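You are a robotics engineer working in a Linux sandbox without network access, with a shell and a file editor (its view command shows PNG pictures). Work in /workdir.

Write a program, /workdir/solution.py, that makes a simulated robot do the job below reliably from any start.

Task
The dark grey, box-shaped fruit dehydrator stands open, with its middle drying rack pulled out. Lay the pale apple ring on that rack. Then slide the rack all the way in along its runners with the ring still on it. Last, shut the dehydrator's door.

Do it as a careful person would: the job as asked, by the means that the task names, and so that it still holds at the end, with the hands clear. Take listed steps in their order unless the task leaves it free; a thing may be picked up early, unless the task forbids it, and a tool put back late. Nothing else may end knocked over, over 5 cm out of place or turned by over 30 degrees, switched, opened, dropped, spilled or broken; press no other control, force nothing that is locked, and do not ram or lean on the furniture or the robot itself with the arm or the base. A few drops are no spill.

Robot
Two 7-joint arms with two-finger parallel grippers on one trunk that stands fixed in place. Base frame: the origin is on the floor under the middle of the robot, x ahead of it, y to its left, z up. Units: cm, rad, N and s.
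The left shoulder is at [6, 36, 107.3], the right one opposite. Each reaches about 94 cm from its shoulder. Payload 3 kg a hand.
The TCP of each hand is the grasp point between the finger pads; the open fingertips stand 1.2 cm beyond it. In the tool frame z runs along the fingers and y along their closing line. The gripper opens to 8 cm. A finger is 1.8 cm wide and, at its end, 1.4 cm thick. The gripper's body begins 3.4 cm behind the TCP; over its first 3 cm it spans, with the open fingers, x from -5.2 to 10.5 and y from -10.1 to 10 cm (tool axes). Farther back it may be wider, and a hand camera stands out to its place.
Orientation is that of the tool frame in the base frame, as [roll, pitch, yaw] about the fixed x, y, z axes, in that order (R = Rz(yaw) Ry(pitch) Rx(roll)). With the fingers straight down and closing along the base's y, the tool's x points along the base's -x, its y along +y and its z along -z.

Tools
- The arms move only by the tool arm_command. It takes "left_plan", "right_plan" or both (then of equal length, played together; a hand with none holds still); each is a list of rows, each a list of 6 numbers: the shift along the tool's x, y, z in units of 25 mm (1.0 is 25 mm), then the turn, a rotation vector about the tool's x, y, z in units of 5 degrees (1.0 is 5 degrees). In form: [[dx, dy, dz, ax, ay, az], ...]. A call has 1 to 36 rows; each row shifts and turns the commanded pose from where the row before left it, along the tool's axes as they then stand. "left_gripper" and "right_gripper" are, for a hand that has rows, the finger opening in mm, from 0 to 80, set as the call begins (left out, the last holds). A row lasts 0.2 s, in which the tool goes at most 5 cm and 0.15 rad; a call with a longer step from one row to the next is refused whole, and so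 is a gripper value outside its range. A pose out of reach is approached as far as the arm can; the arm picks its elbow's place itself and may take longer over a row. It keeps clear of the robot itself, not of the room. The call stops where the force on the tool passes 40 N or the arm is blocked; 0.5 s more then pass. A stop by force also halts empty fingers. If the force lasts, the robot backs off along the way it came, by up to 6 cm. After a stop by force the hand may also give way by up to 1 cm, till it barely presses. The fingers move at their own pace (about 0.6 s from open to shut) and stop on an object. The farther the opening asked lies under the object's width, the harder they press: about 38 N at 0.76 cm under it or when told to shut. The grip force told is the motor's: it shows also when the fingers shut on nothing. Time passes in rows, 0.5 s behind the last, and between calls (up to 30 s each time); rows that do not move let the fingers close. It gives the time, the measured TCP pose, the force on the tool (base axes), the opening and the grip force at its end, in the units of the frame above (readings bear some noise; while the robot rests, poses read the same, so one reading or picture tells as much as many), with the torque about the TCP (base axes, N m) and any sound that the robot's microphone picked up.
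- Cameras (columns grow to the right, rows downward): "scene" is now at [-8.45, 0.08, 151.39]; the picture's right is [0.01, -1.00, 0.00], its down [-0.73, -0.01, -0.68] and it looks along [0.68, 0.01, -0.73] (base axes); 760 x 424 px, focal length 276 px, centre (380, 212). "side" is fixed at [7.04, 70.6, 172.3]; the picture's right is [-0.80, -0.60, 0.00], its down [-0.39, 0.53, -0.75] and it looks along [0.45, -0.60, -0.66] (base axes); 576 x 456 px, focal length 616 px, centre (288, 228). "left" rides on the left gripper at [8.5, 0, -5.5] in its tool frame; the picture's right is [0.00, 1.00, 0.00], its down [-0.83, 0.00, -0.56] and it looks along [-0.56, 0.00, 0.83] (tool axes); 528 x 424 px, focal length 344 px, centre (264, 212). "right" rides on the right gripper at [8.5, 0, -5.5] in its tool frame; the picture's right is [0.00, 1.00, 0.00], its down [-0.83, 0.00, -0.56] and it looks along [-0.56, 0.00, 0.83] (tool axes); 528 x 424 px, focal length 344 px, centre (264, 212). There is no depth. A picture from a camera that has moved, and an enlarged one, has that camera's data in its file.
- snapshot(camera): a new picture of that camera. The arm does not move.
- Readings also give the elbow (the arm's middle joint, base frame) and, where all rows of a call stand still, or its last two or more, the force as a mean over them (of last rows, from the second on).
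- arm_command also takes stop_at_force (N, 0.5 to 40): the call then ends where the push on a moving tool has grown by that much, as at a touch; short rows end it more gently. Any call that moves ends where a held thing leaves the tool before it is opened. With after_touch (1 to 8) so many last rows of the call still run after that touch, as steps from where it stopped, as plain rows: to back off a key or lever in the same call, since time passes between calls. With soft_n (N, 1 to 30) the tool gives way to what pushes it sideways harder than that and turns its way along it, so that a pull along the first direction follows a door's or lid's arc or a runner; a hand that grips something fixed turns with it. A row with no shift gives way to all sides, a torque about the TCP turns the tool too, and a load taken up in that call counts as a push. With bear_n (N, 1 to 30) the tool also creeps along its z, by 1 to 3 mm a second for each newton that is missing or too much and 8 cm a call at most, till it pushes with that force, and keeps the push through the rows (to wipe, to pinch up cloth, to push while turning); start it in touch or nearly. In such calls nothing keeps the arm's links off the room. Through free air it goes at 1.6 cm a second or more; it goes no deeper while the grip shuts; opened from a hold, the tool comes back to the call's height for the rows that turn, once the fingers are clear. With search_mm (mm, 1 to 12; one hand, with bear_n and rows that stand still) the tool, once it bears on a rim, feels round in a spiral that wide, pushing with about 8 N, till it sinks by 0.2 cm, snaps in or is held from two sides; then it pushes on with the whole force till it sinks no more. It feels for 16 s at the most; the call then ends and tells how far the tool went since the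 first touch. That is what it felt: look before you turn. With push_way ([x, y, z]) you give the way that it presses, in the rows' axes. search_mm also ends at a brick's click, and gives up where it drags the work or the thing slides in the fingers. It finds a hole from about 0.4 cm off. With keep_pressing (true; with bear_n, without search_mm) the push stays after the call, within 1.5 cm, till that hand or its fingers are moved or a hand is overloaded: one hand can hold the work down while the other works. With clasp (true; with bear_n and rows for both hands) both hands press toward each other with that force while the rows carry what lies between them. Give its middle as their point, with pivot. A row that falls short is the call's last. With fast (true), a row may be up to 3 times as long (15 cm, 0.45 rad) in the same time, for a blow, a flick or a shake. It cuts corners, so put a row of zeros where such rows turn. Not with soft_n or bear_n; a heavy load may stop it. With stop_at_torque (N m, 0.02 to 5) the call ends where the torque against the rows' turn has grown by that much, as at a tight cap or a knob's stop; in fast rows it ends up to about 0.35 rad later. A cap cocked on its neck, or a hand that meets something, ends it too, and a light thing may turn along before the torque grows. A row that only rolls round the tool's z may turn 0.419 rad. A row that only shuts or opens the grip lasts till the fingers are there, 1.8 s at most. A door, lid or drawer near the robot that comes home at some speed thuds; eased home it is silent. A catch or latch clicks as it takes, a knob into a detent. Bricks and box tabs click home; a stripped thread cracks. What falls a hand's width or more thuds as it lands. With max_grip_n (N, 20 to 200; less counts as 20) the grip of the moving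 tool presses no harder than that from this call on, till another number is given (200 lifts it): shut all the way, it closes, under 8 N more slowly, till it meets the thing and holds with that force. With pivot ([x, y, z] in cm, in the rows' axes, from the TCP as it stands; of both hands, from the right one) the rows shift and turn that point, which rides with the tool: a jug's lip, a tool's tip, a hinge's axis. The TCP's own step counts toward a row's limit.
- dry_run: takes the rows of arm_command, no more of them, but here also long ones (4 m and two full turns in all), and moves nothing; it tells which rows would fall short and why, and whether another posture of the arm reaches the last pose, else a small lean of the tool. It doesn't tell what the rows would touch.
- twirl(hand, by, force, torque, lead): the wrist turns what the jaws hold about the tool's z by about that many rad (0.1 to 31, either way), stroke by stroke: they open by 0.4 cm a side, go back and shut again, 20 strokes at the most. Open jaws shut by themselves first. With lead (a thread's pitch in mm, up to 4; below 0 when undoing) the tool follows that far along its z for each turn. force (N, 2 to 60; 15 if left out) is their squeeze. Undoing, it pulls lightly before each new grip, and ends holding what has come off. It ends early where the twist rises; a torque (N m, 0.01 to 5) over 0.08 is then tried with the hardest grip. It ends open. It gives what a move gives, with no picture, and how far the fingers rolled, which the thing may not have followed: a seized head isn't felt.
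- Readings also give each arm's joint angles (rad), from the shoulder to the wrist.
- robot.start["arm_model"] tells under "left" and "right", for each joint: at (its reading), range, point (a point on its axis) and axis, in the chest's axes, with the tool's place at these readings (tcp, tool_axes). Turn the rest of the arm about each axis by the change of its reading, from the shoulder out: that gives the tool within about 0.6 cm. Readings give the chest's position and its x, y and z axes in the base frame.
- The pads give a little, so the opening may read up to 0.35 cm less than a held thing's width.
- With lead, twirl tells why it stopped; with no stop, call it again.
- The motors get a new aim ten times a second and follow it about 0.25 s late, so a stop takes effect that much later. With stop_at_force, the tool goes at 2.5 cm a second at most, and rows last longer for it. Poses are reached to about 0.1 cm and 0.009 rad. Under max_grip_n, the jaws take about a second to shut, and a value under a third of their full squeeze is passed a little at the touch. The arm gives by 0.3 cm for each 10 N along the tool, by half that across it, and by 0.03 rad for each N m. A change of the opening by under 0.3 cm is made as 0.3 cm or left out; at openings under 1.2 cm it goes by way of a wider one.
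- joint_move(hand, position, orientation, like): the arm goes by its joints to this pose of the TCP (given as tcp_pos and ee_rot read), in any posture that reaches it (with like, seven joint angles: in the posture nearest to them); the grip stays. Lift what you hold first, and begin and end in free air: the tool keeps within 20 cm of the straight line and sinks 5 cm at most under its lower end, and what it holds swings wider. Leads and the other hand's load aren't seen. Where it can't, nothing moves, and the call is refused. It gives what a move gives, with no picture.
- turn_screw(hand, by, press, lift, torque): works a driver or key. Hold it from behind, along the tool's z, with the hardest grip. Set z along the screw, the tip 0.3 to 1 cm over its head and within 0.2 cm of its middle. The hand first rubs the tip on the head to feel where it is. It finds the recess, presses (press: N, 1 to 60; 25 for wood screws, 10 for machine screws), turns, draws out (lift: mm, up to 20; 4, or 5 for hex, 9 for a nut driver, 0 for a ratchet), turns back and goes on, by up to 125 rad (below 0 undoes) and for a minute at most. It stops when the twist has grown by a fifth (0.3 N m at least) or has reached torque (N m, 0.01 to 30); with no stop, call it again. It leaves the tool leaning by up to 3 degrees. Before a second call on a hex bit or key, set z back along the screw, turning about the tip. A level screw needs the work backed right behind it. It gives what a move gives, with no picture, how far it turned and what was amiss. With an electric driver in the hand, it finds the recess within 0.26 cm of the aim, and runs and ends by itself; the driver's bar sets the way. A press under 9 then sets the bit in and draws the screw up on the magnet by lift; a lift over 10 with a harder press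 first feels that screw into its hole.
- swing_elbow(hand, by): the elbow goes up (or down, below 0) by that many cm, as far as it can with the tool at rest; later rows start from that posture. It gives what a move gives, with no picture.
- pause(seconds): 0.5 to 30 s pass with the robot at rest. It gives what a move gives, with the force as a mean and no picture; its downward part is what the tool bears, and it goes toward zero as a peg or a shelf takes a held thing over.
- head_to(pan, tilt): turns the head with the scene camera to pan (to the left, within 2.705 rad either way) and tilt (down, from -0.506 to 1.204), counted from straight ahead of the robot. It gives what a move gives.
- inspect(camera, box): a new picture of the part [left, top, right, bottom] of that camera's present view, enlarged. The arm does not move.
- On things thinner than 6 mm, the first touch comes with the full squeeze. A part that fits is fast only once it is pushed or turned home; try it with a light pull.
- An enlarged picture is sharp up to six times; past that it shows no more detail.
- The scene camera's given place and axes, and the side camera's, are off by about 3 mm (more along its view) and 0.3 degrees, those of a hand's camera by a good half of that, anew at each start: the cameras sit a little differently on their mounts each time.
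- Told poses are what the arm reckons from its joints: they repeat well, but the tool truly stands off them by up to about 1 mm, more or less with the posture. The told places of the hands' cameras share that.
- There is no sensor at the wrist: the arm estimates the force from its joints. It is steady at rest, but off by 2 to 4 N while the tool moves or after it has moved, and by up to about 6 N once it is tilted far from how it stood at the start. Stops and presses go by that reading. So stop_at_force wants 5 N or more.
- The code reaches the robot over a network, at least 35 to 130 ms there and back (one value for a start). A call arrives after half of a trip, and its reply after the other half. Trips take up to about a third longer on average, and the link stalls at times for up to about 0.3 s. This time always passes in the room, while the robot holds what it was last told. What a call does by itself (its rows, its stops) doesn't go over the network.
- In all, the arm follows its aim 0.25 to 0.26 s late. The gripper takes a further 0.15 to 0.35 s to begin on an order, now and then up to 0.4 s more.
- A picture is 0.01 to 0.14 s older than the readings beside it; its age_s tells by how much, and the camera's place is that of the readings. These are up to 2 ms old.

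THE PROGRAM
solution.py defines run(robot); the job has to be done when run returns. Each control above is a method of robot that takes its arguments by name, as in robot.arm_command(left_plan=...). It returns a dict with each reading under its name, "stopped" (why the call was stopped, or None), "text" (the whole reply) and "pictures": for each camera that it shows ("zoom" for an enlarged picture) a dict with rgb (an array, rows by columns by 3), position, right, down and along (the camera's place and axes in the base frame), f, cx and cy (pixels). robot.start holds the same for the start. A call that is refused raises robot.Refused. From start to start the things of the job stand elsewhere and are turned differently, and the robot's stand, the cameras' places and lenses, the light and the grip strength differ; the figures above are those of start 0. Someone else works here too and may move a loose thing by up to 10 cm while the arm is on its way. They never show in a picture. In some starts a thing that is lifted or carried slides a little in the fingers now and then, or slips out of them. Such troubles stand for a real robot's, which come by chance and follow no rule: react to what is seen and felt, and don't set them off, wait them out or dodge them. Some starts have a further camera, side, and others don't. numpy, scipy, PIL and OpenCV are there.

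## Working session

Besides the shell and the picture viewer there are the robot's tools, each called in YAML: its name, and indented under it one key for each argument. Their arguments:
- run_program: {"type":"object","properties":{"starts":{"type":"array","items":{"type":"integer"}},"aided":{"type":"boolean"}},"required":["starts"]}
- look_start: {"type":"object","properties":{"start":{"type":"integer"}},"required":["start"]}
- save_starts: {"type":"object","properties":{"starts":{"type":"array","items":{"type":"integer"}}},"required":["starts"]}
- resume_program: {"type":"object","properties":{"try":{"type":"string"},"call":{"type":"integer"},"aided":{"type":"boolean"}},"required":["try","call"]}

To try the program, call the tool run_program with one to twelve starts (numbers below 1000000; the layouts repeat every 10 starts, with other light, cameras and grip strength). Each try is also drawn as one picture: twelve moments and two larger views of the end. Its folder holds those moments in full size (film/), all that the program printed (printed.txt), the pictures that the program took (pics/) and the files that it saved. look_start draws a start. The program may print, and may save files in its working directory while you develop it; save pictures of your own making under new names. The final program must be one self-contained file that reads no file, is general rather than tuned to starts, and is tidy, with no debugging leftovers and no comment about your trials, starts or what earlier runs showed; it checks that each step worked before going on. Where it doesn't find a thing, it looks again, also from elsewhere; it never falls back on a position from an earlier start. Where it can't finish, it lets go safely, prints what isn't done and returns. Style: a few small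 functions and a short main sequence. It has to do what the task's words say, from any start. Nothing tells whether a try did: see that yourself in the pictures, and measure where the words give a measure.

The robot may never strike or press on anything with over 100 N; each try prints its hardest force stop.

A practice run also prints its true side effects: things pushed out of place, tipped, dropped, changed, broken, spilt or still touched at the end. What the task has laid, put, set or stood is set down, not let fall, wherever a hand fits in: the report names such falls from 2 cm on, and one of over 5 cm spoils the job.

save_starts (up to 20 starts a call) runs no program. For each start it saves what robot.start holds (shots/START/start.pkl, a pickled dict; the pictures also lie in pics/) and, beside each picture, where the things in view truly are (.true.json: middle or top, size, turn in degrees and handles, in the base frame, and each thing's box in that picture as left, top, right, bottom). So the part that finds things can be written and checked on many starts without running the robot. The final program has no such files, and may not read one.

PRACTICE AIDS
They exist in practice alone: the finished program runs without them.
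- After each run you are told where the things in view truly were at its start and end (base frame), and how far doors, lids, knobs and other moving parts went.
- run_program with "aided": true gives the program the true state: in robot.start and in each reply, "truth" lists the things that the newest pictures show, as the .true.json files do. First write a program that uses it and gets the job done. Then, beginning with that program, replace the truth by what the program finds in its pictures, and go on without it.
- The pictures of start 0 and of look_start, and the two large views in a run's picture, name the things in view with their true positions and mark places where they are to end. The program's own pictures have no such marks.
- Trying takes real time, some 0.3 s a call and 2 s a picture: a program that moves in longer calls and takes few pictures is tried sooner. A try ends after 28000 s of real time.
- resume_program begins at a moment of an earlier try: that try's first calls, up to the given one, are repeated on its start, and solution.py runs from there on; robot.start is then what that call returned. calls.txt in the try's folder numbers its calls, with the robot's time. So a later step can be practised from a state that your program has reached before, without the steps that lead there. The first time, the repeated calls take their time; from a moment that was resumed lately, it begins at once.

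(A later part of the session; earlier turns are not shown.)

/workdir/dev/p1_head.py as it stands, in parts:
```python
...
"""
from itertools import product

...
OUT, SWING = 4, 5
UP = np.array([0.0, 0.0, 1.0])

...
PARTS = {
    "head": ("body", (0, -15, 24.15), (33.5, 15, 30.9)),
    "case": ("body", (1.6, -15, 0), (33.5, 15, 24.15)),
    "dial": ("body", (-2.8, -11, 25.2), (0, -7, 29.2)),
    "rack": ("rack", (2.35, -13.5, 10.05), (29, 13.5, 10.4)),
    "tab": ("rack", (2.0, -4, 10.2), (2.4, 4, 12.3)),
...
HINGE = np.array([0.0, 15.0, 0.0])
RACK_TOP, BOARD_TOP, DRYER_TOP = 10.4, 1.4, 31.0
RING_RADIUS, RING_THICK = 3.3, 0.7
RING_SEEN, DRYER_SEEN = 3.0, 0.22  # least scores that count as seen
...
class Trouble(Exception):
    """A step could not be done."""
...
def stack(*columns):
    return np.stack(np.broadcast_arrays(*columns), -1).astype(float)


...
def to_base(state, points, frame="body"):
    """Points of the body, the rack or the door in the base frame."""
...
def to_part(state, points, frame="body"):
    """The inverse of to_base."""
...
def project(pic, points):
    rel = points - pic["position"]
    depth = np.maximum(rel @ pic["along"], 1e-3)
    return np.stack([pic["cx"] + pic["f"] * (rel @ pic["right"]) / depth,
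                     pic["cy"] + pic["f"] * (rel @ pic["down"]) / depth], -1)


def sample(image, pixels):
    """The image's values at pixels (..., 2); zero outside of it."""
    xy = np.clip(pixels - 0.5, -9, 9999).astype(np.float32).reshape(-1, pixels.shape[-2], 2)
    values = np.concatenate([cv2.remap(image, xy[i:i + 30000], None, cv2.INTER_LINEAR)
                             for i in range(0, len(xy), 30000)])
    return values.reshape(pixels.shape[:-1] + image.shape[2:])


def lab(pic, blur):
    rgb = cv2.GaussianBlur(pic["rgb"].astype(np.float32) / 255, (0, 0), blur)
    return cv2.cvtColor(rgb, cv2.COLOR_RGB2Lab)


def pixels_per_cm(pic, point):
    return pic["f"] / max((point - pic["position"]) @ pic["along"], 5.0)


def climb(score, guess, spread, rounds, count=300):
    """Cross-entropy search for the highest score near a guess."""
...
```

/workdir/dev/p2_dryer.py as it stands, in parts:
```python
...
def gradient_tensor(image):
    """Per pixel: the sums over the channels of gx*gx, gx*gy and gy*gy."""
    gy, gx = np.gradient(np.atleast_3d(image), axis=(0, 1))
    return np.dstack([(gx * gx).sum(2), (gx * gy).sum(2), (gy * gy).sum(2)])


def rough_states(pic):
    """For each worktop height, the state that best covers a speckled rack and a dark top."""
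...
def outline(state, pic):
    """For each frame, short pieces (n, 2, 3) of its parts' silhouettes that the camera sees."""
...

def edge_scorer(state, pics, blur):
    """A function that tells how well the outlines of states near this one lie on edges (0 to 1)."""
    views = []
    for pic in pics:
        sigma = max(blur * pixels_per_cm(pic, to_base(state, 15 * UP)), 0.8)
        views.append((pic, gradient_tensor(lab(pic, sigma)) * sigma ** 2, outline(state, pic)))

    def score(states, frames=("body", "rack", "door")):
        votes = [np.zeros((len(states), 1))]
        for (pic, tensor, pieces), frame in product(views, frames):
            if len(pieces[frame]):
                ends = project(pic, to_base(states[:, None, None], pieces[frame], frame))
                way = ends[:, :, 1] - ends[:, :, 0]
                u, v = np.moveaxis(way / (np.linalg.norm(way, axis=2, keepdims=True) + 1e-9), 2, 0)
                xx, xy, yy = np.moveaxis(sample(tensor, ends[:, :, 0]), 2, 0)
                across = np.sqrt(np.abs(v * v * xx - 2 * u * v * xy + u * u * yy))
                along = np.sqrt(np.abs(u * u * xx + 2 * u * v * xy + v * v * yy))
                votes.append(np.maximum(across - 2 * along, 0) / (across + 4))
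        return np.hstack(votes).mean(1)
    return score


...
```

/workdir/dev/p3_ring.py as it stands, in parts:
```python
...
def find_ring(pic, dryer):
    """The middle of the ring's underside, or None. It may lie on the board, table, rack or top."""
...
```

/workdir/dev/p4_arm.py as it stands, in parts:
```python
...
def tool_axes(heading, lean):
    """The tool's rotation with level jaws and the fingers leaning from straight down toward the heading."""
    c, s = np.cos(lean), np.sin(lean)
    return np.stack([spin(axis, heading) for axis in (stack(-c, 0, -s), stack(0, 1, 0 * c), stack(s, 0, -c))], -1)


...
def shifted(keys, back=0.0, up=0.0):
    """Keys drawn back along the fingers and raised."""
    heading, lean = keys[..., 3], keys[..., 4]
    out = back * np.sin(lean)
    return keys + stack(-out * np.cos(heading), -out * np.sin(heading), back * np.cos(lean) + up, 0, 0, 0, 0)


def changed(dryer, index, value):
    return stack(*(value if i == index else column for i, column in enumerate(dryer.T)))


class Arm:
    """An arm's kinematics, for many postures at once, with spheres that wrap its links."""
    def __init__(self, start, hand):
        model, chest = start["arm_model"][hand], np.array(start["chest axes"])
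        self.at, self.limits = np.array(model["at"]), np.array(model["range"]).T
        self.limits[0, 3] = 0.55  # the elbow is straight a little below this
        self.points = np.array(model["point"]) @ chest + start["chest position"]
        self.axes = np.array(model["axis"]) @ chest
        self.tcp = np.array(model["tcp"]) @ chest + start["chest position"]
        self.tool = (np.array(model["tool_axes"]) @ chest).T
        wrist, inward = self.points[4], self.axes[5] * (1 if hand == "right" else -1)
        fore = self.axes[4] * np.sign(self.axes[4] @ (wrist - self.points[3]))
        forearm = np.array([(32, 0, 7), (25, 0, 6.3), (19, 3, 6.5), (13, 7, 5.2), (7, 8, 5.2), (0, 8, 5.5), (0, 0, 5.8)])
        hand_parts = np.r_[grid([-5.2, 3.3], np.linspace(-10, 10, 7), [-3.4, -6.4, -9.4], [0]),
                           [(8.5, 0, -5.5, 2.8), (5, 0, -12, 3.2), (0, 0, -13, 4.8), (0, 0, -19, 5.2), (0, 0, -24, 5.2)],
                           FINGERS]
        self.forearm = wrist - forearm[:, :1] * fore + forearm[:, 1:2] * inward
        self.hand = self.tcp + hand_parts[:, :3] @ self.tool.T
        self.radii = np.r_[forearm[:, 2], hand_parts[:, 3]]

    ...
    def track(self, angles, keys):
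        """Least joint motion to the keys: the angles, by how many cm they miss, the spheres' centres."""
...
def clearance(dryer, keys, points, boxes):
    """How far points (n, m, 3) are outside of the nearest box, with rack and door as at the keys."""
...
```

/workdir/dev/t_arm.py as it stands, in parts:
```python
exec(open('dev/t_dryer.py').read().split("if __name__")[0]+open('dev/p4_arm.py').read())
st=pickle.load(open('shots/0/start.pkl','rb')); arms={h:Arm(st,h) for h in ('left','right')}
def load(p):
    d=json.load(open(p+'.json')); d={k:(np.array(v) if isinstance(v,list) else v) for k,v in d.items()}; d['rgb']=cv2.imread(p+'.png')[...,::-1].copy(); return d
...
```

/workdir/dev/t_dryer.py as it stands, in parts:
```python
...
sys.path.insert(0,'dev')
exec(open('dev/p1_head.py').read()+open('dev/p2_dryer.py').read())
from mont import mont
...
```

View /workdir/pics/a.png

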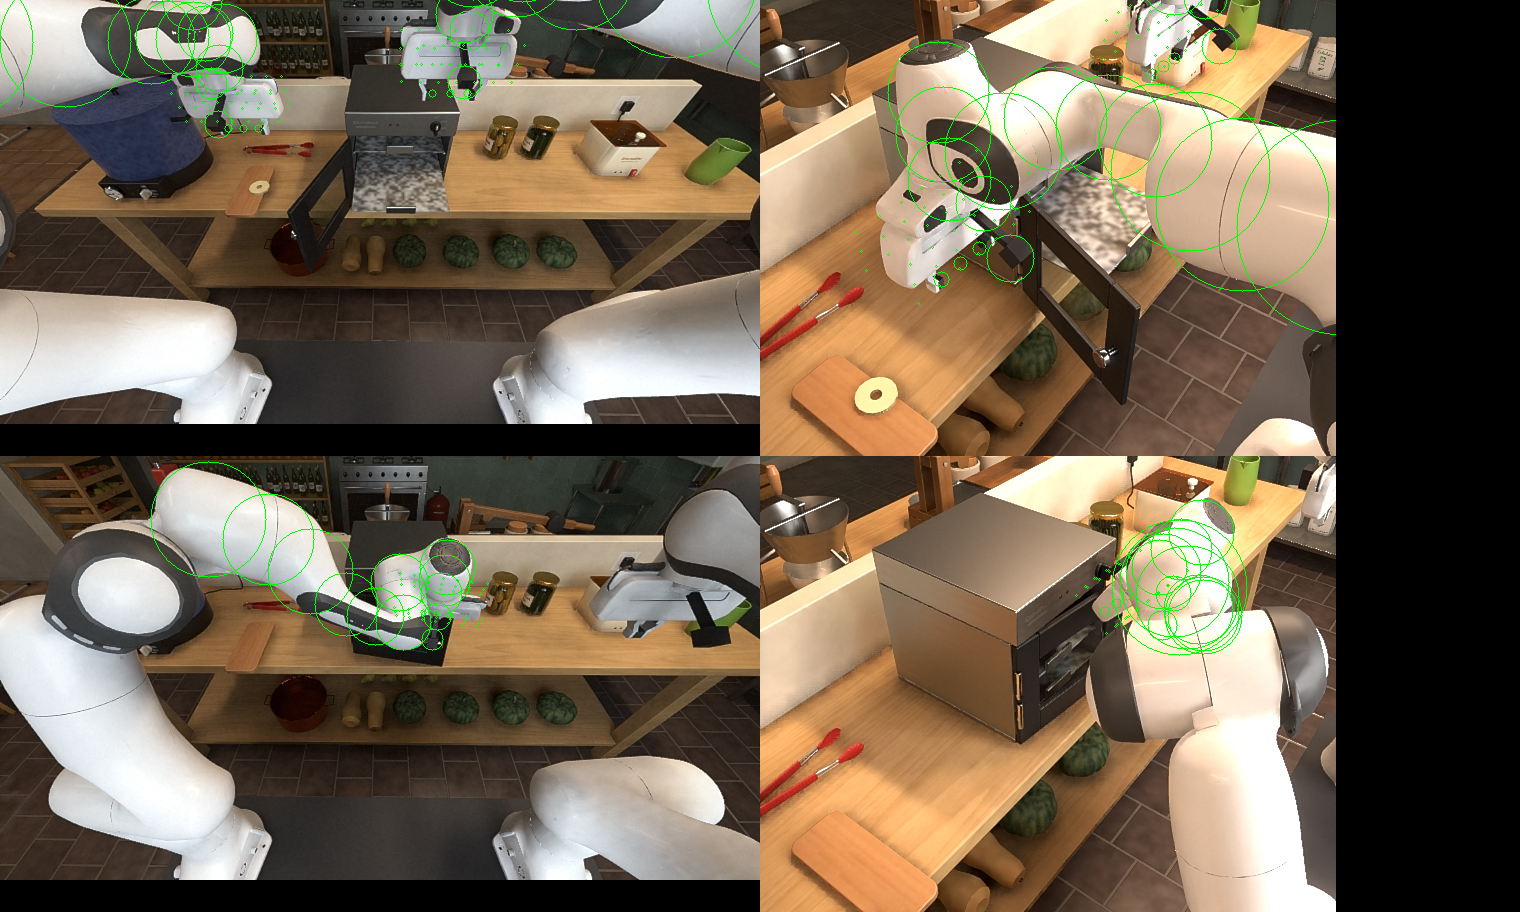

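```bash
cd /workdir; python3 - <<'E'
s=open('dev/p4_arm.py').read()
s=s.replace("(5, 0, -12, 3.2), (0, 0, -13, 4.8), (0, 0, -19, 5.2), (0, 0, -24, 5.2)","(-5, 0, -12.5, 3.3), (0, 0, -13, 4.8), (0, 0, -19, 5.2), (0, 0, -25, 5.2)")
open('dev/p4_arm.py','w').write(s)
s=open('dev/p2_dryer.py').read()
a=s.index("def edge_scorer")
s=s[:a]+'''def edge_map(pic, state, blur):
    sigma = max(blur * pixels_per_cm(pic, to_base(state, 15 * UP)), 0.8)
    return gradient_tensor(lab(pic, sigma)) * sigma ** 2


def edge_score(pic, edges, pieces, states):
    """For each state, how well the outline's pieces lie along the picture's edges (0 to 1)."""
    ends = np.hstack([to_base(states[:, None, None], part, frame) for frame, part in pieces.items()])
    if ends.shape[1] < 10:
        return np.zeros(len(states))
    ends = project(pic, ends)
    way = ends[:, :, 1] - ends[:, :, 0]
    u, v = np.moveaxis(way / (np.linalg.norm(way, axis=2, keepdims=True) + 1e-9), 2, 0)
    xx, xy, yy = np.moveaxis(sample(edges, ends[:, :, 0]), 2, 0)
    across = np.sqrt(np.abs(v * v * xx - 2 * u * v * xy + u * u * yy))
    along = np.sqrt(np.abs(u * u * xx + 2 * u * v * xy + v * v * yy))
    return (np.maximum(across - 2 * along, 0) / (across + 4)).mean(1)


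def fit_dryer(pic, state, spread):
    """The state near this one whose outline fits the picture best, and how well it does."""
    for blur, share in ((1.0, 1.0), (0.45, 0.35), (0.2, 0.12)):
        score = partial(edge_score, pic, edge_map(pic, state, blur), outline(state, pic))
        state = climb(score, state, np.multiply(spread, share), 9)
    return state, score(state[None])[0]


def scan_joint(pic, state, index):
    """The state with the rack (OUT) or the door (SWING) where in its whole travel it fits best."""
    frame, values = ("rack", np.arange(-0.5, 20.5, 0.25)) if index == OUT else ("door", np.arange(-0.02, 2.0, 0.02))
    edges, states = edge_map(pic, state, 0.25), changed(state, index, values)
    return max(states, key=lambda s: edge_score(pic, edges, {frame: outline(s, pic)[frame]}, s[None])[0])

'''
open('dev/p2_dryer.py','w').write(s)
s=open('dev/p1_head.py').read()
s=s.replace("from itertools import product","from functools import partial\nfrom itertools import product")
s=s.replace("UP = np.array","HANDS = (\"left\", \"right\")\nUP = np.array")
open('dev/p1_head.py','w').write(s)
E
cat > dev/p5_bot.py <<'E'

# ---------------------------------------------------------------- driving the robot

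class Bot:
    """The robot with its latest readings."""

    def __init__(self, robot):
        self.robot, self.reading = robot, robot.start
        self.arms = {hand: Arm(robot.start, hand) for hand in HANDS}

    def axes(self, hand):
        return Rotation.from_euler("xyz", self.reading[hand + "_ee_rot"]).as_matrix()

    def pose(self, hand):
        axes = self.axes(hand)
        heading, lean = np.arctan2(-axes[0, 1], axes[1, 1]), np.arctan2(-axes[2, 0], -axes[2, 2])
        return np.r_[self.reading[hand + "_tcp_pos"], heading, lean]

    def command(self, hand, rows, **options):
        self.reading = self.robot.arm_command(**{hand + "_plan": rows}, **options)
        return not self.reading["stopped"]

    def follow(self, hand, keys, step=2.5, **options):
        """Move through the keys at step cm a row. False if the move was stopped or fell short."""
        poses = [self.pose(hand)]
        for goal in np.array(keys)[:, :5]:
            way = goal - poses[-1]
            count = int(np.ceil(max(np.linalg.norm(way[:3]) / step, np.linalg.norm(way[3:]) / 0.09, 1)))
            poses += list(np.linspace(poses[-1], goal, count + 1)[1:])
        poses = np.array(poses)
        axes = tool_axes(poses[:, 3], poses[:, 4])
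        axes[0] = self.axes(hand)
        turns = Rotation.from_matrix(axes[:-1].transpose(0, 2, 1) @ axes[1:]).as_rotvec(degrees=True)
        rows = np.c_[np.einsum("nij,ni->nj", axes[:-1], np.diff(poses[:, :3], axis=0)) / 2.5, turns / 5].tolist()
        done = all(self.command(hand, rows[i:i + 36], **options) for i in range(0, len(rows), 36))
        return done and np.linalg.norm(self.pose(hand)[:3] - poses[-1, :3]) < 1.5

    def move(self, hand, keys, step=2.5, **options):
        if not self.follow(hand, keys, step, **options):
            raise Trouble(f"the {hand} hand did not get where it was sent ({self.reading['stopped']})")

    def touch(self, hand, keys, force, step=0.15):
        """Creep through the keys. True if something was felt on the way."""
        self.follow(hand, keys, step, stop_at_force=force)
        return bool(self.reading["stopped"])

    def jaws(self, hand, mm):
        """Open or shut the fingers gently. Gives the opening in cm."""
        if abs(self.reading[hand + "_finger_gap"] - mm / 10) > 0.2:
            self.command(hand, [[0.0] * 6] * 6, max_grip_n=20, **{hand + "_gripper": mm})
        return self.reading[hand + "_finger_gap"]

    def picture(self, camera):
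        return self.robot.snapshot(camera=camera)["pictures"][camera]

    def head_picture(self, pan):
        self.reading = self.robot.head_to(pan=float(pan), tilt=0.7)
        return self.picture("scene")


def park(bot, hand, dryer=None):
    """Bring a hand high up to its own side, out of the head camera's view."""
    rest, here = np.array([32, 50 if hand == "left" else -50, 130, 0, 0]), bot.pose(hand)
    if np.linalg.norm(here - rest) < 2:
        return
    if dryer is None:
        bot.move(hand, [np.r_[here[:2], max(here[2], rest[2]), here[3:]], rest], step=3)
    else:
        bot.move(hand, plan(bot, dryer, [hand], lambda: ([np.r_[rest, dryer[OUT:]]], 0))[1], step=3)


def prepare(bot, dryer, route, guess, spread, avoid=(), hands=HANDS):
    """Plan a route for the better hand and park the other one."""
    hand, keys = plan(bot, dryer, hands, route, guess, spread, avoid)
    park(bot, HANDS[hand == "left"], dryer)
    return hand, keys


def hand_picture(bot, dryer, point, lean):
    """A picture by either hand from about this point of the dehydrator's frame."""
    def route(x, y, z, heading):
        view = key(dryer, np.add(point, stack(x, y, z)), heading, lean)
        return [view], (x * x + y * y + z * z) / 8 + 8 * heading ** 2
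    hand, keys = prepare(bot, dryer, route, [0, 0, 0, 0], [3, 3, 2, 0.2])
    bot.move(hand, keys, step=3, **{hand + "_gripper": 80})
    return bot.picture(hand)

E
cat > dev/p6_steps.py <<'E'

# ---------------------------------------------------------------- looking for things

def spot_dryer(bot):
    """A first estimate of the dehydrator's state from the head camera."""
    for pan in (0.0, 0.5, -0.5):
        pic = bot.head_picture(pan)
        fits = [fit_dryer(pic, state, [2, 2, 2, 0.08, 0.5, 0.08]) for state in rough_states(pic)]
        state, quality = max(fits, key=lambda fit: fit[1])
        if quality > DRYER_SEEN:
            return state
    raise Trouble("the dehydrator was not found")


def survey(bot, dryer, joint=None):
    """The dehydrator's state measured by a hand camera; joint names a part that may have moved far."""
    for point, doubt in (((-30, -5, 44), 1), ((-32, -10, 42), 3), ((-28, 2, 46), 3)):
        pic = hand_picture(bot, dryer, point, 0.2)
        guess = dryer if joint is None else scan_joint(pic, dryer, joint)
        state, quality = fit_dryer(pic, guess, np.multiply([1, 1, 1, 0.03, 0.4, 0.02], doubt))
        if quality > DRYER_SEEN:
            return state
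    raise Trouble("the dehydrator could not be made out from close by")


def ring_views(bot, dryer):
    """Pictures that may show the ring: from where the cameras are, then from over the table."""
    yield bot.head_picture(np.arctan2(*to_base(dryer, 1.5 * HINGE)[1::-1]))
    for hand in HANDS:
        yield bot.picture(hand)
    for point in ((-12, 38, 38), (-14, 58, 40), (-24, 0, 38), (-12, -36, 38), (0, 32, 40)):
        try:
            yield hand_picture(bot, dryer, point, 0.15)
        except Trouble:
            continue


def search_ring(bot, dryer):
    for pic in ring_views(bot, dryer):
        ring = find_ring(pic, dryer)
        if ring is not None:
            return ring
    raise Trouble("the apple ring was not found")


def on_rack(dryer, ring):
    """Whether the ring lies on the rack, clear of its edges and its tab."""
    if ring is None:
        return False
    x, y, z = to_part(dryer, ring, "rack")
    return 5 < x < 26 and abs(y) < 10 and abs(z - RACK_TOP) < 2


# ---------------------------------------------------------------- laying the ring

def ring_route(dryer, ring):
    """Keys: high over the ring, close over it, grasp, lifted, two to cross the door, over the rack, laid."""
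    x, y, z = to_part(dryer, ring)

    def route(heading, lean, lay_heading, lay_x, lay_y, cross_x, cross_z):
        lean, lay_x, lay_y = lean.clip(0, 0.5), lay_x.clip(7.5, 12), lay_y.clip(-7, 7)
        tip = 1.2 * np.cos(lean) + 0.9 * np.sin(lean)
        grasp = key(dryer, stack(x, y, z + tip), heading, lean)
        lay = key(dryer, stack(lay_x, lay_y, RACK_TOP + tip), lay_heading, lean, "rack")
        keys = [shifted(grasp, back=max(24 - z, 12)), shifted(grasp, back=8), grasp, shifted(grasp, up=4),
                key(dryer, stack(cross_x, y, np.maximum(cross_z, z + 5)), heading, lean),
                key(dryer, stack(cross_x, lay_y, cross_z), lay_heading, lean), shifted(lay, up=3), lay]
        return keys, 25 * lean ** 2 + ((lay_x - 9) ** 2 + lay_y ** 2) / 40 + (cross_x + 3).clip(None, 0) ** 2 / 20
    return route


def pick_ring(bot, dryer, hand, keys, ring):
    """Come down on the ring, looking again on the way, and shut on it. False if that has to start over."""
    lift, high, close, grasp = keys
    bot.move(hand, [lift], **{hand + "_gripper": 80})
    drift = np.zeros(7)
    for stop, guard in ((high, {}), (close, {"stop_at_force": 10})):
        if not bot.follow(hand, [stop + drift], **guard):
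            return False
        seen = find_ring(bot.picture(hand), dryer)
        if seen is None or np.linalg.norm((seen - ring)[:2]) > 3:
            return False
        drift[:3] = seen - ring
    grasp = grasp + drift
    if not bot.follow(hand, [shifted(grasp, back=6), shifted(grasp, up=1.8)], stop_at_force=8):
        return False
    bot.touch(hand, [shifted(grasp, up=-0.9)], force=6, step=0.25)
    here = bot.pose(hand)
    if here[2] > grasp[2] + 0.55:
        return False
    bot.move(hand, [here + [0, 0, 0.08, 0, 0]])
    return holding(bot.jaws(hand, 50))


def holding(gap):
    return 2 * RING_RADIUS - 1.2 < gap < 2 * RING_RADIUS + 0.4


def carry_ring(bot, hand, keys):
    """Take the ring through the keys and set it down at the last. False if it got lost on the way."""
    trail = [bot.pose(hand)]
    for stop in keys[:-1]:
        arrived = bot.follow(hand, [stop])
        if not holding(bot.reading[hand + "_finger_gap"]):
            return False
        if not arrived:
            bot.follow(hand, trail[::-1], step=1)
            return False
        trail.append(stop[:5])
    bot.touch(hand, [shifted(keys[-1], up=-1.2)], force=6, step=0.3)
    return holding(bot.reading[hand + "_finger_gap"])


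def lay_ring(bot, dryer):
    for _ in range(8):
        ring = search_ring(bot, dryer)
        x, y, _ = to_part(dryer, ring)
        clutter = ("body", (x + 3, y + 9, 0), (x + 60, y + 60, 32))  # unknown things may stand behind the ring
        hand, keys = prepare(bot, dryer, ring_route(dryer, ring), [0, 0.15, -0.4, 9, 2, -6, 31],
                             [0.7, 0.2, 0.5, 1, 3, 4, 4], avoid=[clutter])
        laid = pick_ring(bot, dryer, hand, keys[:4], ring) and carry_ring(bot, hand, keys[4:])
        bot.jaws(hand, 80)
        here = np.r_[bot.pose(hand), dryer[OUT:]]
        if here[2] < dryer[2] + 20:
            bot.move(hand, [shifted(here, up=2), shifted(here, back=8, up=2)], step=1.5)
        if laid and on_rack(dryer, find_ring(bot.picture(hand), dryer)):
            return
    raise Trouble("the apple ring could not be brought to the rack")


# ---------------------------------------------------------------- rack and door

def fingertip_reach(heading, lean):
    """How far the shut fingertips stand ahead of the TCP toward an upright face."""
    return (1.2 * np.sin(lean) + 0.9 * np.cos(lean)) * np.cos(heading) + 1.2 * np.abs(np.sin(heading))


def press_home(bot, hand, keys, home):
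    """Push through the keys, then ease on to a little past home till the stop is felt there."""
    bot.follow(hand, keys, stop_at_force=12)
    way = (home - keys[-1])[:3]
    beyond = home + np.r_[1.5 * way / np.linalg.norm(way), 0, 0, 0, 0]
    return bot.touch(hand, [beyond], force=8) and np.linalg.norm(bot.pose(hand)[:3] - home[:3]) < 1.5


def push_rack(bot, dryer):
    """Push the rack in by its tab. Gives a picture of the inside."""
    def route(heading, lean):
        def at(out, gap):
            point = stack(PARTS["tab"][1][0] - fingertip_reach(heading, lean) - gap, 0, 11.4)
            return key(changed(dryer, OUT, out), point, heading, lean, "rack")
        start = at(dryer[OUT], 3.5)
        peer = key(changed(dryer, OUT, 0), [-14, 0, 26], heading, 0.45)
        return [shifted(start, up=16), start, at(min(1.8, dryer[OUT]), 0), at(0, 0), at(0, 9), peer], 10 * heading ** 2
    hand, (lift, above, start, near, home, back, peer) = prepare(bot, dryer, route, [0, 1.1], [0.2, 0.15])
    bot.move(hand, [lift, above], step=3, **{hand + "_gripper": 0})
    bot.move(hand, [start], step=2)
    press_home(bot, hand, [near], home)
    bot.move(hand, [back], step=1.5)
    bot.move(hand, [peer], **{hand + "_gripper": 80})
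    return bot.picture(hand)


def slide_rack_in(bot, dryer):
    dryer = survey(bot, dryer)
    for _ in range(3):
        inside = push_rack(bot, dryer)
        dryer = survey(bot, changed(dryer, OUT, 0), OUT)
        if dryer[OUT] < 0.8:
            if not on_rack(dryer, find_ring(inside, dryer)) and not on_rack(dryer, search_ring(bot, dryer)):
                raise Trouble("the apple ring is no longer on the rack")
            return dryer
    raise Trouble("the rack does not go all the way in")


def swing_door(bot, dryer):
    """Swing the door most of the way with the fingers hanging over its top edge."""
    def route(first, last, lean, radius):
        def at(share, gap):
            state = changed(dryer, SWING, dryer[SWING] + share * (AJAR - dryer[SWING]))
            point = stack(-1.3 - gap, -radius.clip(15, 26), 22)
            return key(state, point, first + share * (last - first) + state[SWING], lean, "door")
        keys = [shifted(at(0, 4), up=10), at(0, 4), *(at(share, 0) for share in np.linspace(0, 1, 7))]
        return keys + [at(1, 2.5), shifted(at(1, 2.5), up=8)], 4 * lean ** 2 + (radius - 24) ** 2 / 30
    hand, keys = prepare(bot, dryer, route, [0, 0, 0, 24], [0.7, 0.7, 0.15, 3])
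    bot.move(hand, keys[:2], step=3, **{hand + "_gripper": 0})
    bot.move(hand, keys[2:3], step=1.5)
    bot.follow(hand, keys[3:-2], stop_at_force=12)
    here = np.r_[bot.pose(hand), dryer[OUT:]]
    bot.move(hand, [shifted(here, up=8)], step=1.5)


def press_door(bot, dryer):
    """Press the door shut on its frame above the knob, with the hand well under the dial."""
    def route(heading, lean):
        def at(swing, gap):
            point = stack(PARTS["door"][1][0] - fingertip_reach(heading, lean) - gap, -27, 16.8)
            return key(changed(dryer, SWING, swing), point, heading + swing / 2, lean, "door")
        start, near = at(dryer[SWING], 4), min(0.07, dryer[SWING])
        return [shifted(start, back=5, up=10), start, at((dryer[SWING] + near) / 2, 0), at(near, 0), at(0, 0), at(0, 6)], 10 * heading ** 2
    hand, (lift, above, start, middle, near, home, back) = prepare(bot, dryer, route, [0, 1.1], [0.2, 0.15])
    bot.move(hand, [lift, above], step=3, **{hand + "_gripper": 0})
    bot.move(hand, [start], step=2)
    felt = press_home(bot, hand, [middle, near], home)
    bot.move(hand, [back], step=1.5)
    return felt


def shut_door(bot, dryer):
    for _ in range(5):
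        if dryer[SWING] > AJAR + 0.25:
            swing_door(bot, dryer)
            felt, expected = False, AJAR
        else:
            felt, expected = press_door(bot, dryer), 0
        dryer = survey(bot, changed(dryer, SWING, expected), SWING)
        if felt and dryer[SWING] < 0.04:
            return dryer
    raise Trouble("the door does not shut")


def run(robot):
    bot = Bot(robot)
    for hand in HANDS:
        park(bot, hand)
    dryer = survey(bot, spot_dryer(bot))
    lay_ring(bot, dryer)
    dryer = slide_rack_in(bot, dryer)
    dryer = shut_door(bot, dryer)
    for hand in HANDS:
        park(bot, hand, dryer)
E
sed -i 's/^RACK_TOP, BOARD_TOP/AJAR = 0.45  # the door is swung this far, then pressed home\nRACK_TOP, BOARD_TOP/' dev/p1_head.py
cat > dev/build.sh <<'E'
cd /workdir; cat dev/p[1-6]_*.py > dev/core.py
if [ "$1" = dbg ]; then cat dev/core.py dev/dbg.py > solution.py; else cp dev/core.py solution.py; fi
E
cat > dev/fake.py <<'E'
"""Kinematic stand-in: perception replaced by truth, contacts by simple rules."""
import pickle, sys, time, numpy as np
sys.path.insert(0,'dev'); import core as C
from scipy.spatial.transform import Rotation as Rot
np.set_printoptions(suppress=True,linewidth=220,precision=2)
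class Fake:
    def __init__(s,start):
        s.start=start; s.arms={h:C.Arm(start,h) for h in C.HANDS}; s.r={k:v for k,v in start.items() if k!='pictures'}; s.miss=0
    def arm_command(s,**k):
        h='left' if 'left_plan' in k else 'right'; p=np.array(s.r[h+'_tcp_pos']); R=Rot.from_euler('xyz',s.r[h+'_ee_rot']).as_matrix(); q=np.array([s.r[h+'_joint angles']])
        for row in np.array(k[h+'_plan']):
            assert np.linalg.norm(row[:3])*2.5<=5 and np.radians(5*np.linalg.norm(row[3:]))<=.15
            p=p+R@row[:3]*2.5; R=R@Rot.from_rotvec(np.radians(5*row[3:])).as_matrix()
            key=np.r_[p,np.arctan2(-R[0,1],R[1,1]),np.arctan2(-R[2,0],-R[2,2])]
            q,e,_=s.arms[h].track(q,key[None]); s.miss=max(s.miss,e[0])
        s.r=dict(s.r); s.r[h+'_tcp_pos']=list(p); s.r[h+'_ee_rot']=list(Rot.from_matrix(R).as_euler('xyz')); s.r[h+'_joint angles']=list(q[0]); s.r['stopped']=None
        if h+'_gripper' in k: g=k[h+'_gripper']; s.r[h+'_finger_gap']=6.3 if g==50 else g/10
        return s.r
    def snapshot(s,camera): return {'pictures':{camera:None}}
    def head_to(s,**k): return s.r
def trial(start,state,ring,verbose=True):
    f=Fake(start); W={'ring':C.to_base(state,np.array(ring,float))}; out=[]
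    C.spot_dryer=lambda bot:state; C.scan_joint=lambda p,d,j:d; C.fit_dryer=lambda p,d,s:(d,1)
    C.find_ring=lambda p,d:W['ring'] if 'laid' not in W else C.to_base(d,np.array([9,0,10.4]),'rack')
    def touch(s,hand,keys,force,step=0):
        k=np.array(keys[-1]); here=s.pose(hand)
        if k[2]<here[2]-1: k[2]+=1
        else: k[:3]-=1.5*(k[:3]-here[:3])/np.linalg.norm(k[:3]-here[:3])
        if s.reading[hand+'_finger_gap']==6.3: W['laid']=1
        s.follow(hand,[k]); return True
    C.Bot.touch=touch
    def plan(bot,dryer,hands,route,guess=(),spread=(),avoid=(),**kw):
        t=time.time(); name=route.__qualname__.split('.')[0]
        hand,keys=PLAN(bot,dryer,hands,route,guess,spread,avoid,**kw)
        arm=bot.arms[hand]; q=np.array([bot.reading[hand+'_joint angles']]); K=[np.r_[bot.pose(hand),dryer[4:]]]+keys; room=[];fing=[]
        for a,b in zip(K,K[1:]):
            m=[]
            for k in np.linspace(a,b,25)[1:]:
                q,e,S=arm.track(q,k[None]); m.append(C.clearance(dryer,k[None],S,[*C.PARTS.values(),C.WORKTOP])[0]-arm.radii)
            m=np.min(m,0); room.append(m[:-3].min()); fing.append(m[-3:].min())
        L=lambda k:np.r_[C.to_part(dryer,k[:3]),np.degrees([k[3]-dryer[3],k[4]])].round().astype(int)
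        if name in('hand_picture','park'): out.append('%s%s:%.0f'%(name[0],hand[0],min(room+fing)))
        else: out.append('\n   %s %s room %.1f(k%d) %s t%.0f '%(name,hand,min(room),np.argmin(room),' '.join(str(L(keys[i])) for i in {'ring_route':(3,5,8),'push_rack':(4,),'swing_door':(3,9),'press_door':(5,)}[name]),time.time()-t))
        return hand,keys
    C.plan=plan; t=time.time()
    try: C.run(f); ok='OK'
    except C.Trouble as e: ok='TROUBLE '+str(e)
    print(np.r_[state[:2],np.degrees(state[3])],ring,ok,'miss %.1f'%f.miss,'%.0fs'%(time.time()-t),' '.join(out) if verbose or ok!='OK' else '',flush=True)
PLAN=C.plan
if __name__=='__main__':
    for i in map(int,sys.argv[1:]):
        t=pickle.load(open(f'runs/003_start{i%10}/pics.pkl','rb'))['truth']; s=np.array([*t['O'][:2],86,t['yaw'],18,np.radians(110)])
        trial(pickle.load(open(f'shots/{i}/start.pkl','rb')),s,(C.to_part(s,t['ring'])-[0,0,.3]).round(1))
E
sh dev/build.sh; export OMP_NUM_THREADS=1 OPENBLAS_NUM_THREADS=1; (python3 dev/fake.py 0 5 9 > /tmp/a.txt 2>&1 & python3 dev/fake.py 1 6 7 > /tmp/b.txt 2>&1; wait); cat /tmp/a.txt /tmp/b.txt
```

```text
[58.5 -5.  -0. ] [ 3.5 47.3  1.4] OK miss 0.0 35s hr:28 
   ring_route left room 2.4(k8) [ 4 47  3 40  7] [-8 47 38 40  7] [-10   2  12  -8   7] t8  pr:28 hl:5 
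   push_rack right room 2.0(k4) [ 1  0 11  0 65] t5  pl:19 hr:8 
   swing_door left room 3.0(k3) [ -23   25   22 -110   12] [-12  -7  22 -26  12] t5  pr:28 hl:5 
   press_door right room 1.6(k5) [ -1 -12  17  -4  64] t4  pl:26 hl:29 pr:4 pl:29
[58.5 10.  -0. ] [ 3.5 31.1  1.4] OK miss 0.0 31s hl:20 
   ring_route left room 1.0(k4) [ 4 31  3 95  0] [-9 31 34 95  0] [-10   0  12 -14   0] t7  hl:3 
   push_rack right room 2.1(k4) [ 1  0 11  0 67] t4  pl:19 hr:8 
   swing_door left room 2.8(k3) [ -24   25   22 -110    9] [-12  -8  22 -26   9] t5  pr:28 hl:5 
   press_door right room 2.3(k5) [ -1 -12  17  -3  69] t3  pl:26 hl:28 pr:4 pl:28
[ 73.5 -25.   -0. ] [10.5 42.   1.4] TROUBLE no arm has a clear way there miss 7.0 29s hr:30 
   ring_route left room 2.0(k8) [10 42  3 37 14] [-11  42  27  37  14] [-10   3  12 -20  14] t9  pr:30 hr:30 pl:1 
   push_rack left room 2.1(k5) [ 1  0 11  2 73] t5  pr:30 hr:30 pl:6 
   swing_door left room 2.1(k9) [-16  22  22 -97  24] [ -9  -1  22 -22  24] t5  pr:30 hr:26
[ 73.5 -25.   -0. ] [ 3.5 50.8  1.4] TROUBLE no arm has a clear way there miss 0.0 35s hr:30 
   ring_route left room 2.0(k8) [ 4 51  3 38 14] [-12  51  27  38  14] [-10   3  12 -22  14] t8  pr:30 hr:30 pl:1 
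   push_rack left room 2.2(k4) [ 1  0 11  0 68] t5  pr:30 hr:30 pl:5 
   swing_door right room 2.2(k3) [-24  25  22 -55  11] [-12  -8  22 -38  11] t5  hr:4 
   press_door right room 0.8(k5) [ -1 -12  17  -2  55] t4  hl:27
[69.61 20.19 45.  ] [ 3.5 35.   1.4] TROUBLE no arm has a clear way there miss 0.0 14s hr:30 
   ring_route left room 2.4(k8) [ 4 35  3 40  7] [-8 35 35 40  7] [-10   1  12  -8   7] t6  pr:30 hl:5
[58.5  0.  -0. ] [ 3.5 56.4  1.4] OK miss 0.0 33s hr:28 
   ring_route left room 2.4(k8) [ 4 56  3 40  7] [-8 56 36 40  7] [-10   2  12  -8   7] t7  pr:28 hl:5 
   push_rack right room 2.1(k4) [ 1  0 11  0 66] t5  pl:19 hr:8 
   swing_door left room 3.1(k10) [ -23   25   22 -110   13] [-12  -7  22 -26  13] t6  pr:28 hl:5 
   press_door right room 2.3(k5) [ -1 -12  17  -3  69] t4  pl:26 hl:29 pr:4 pl:29
```

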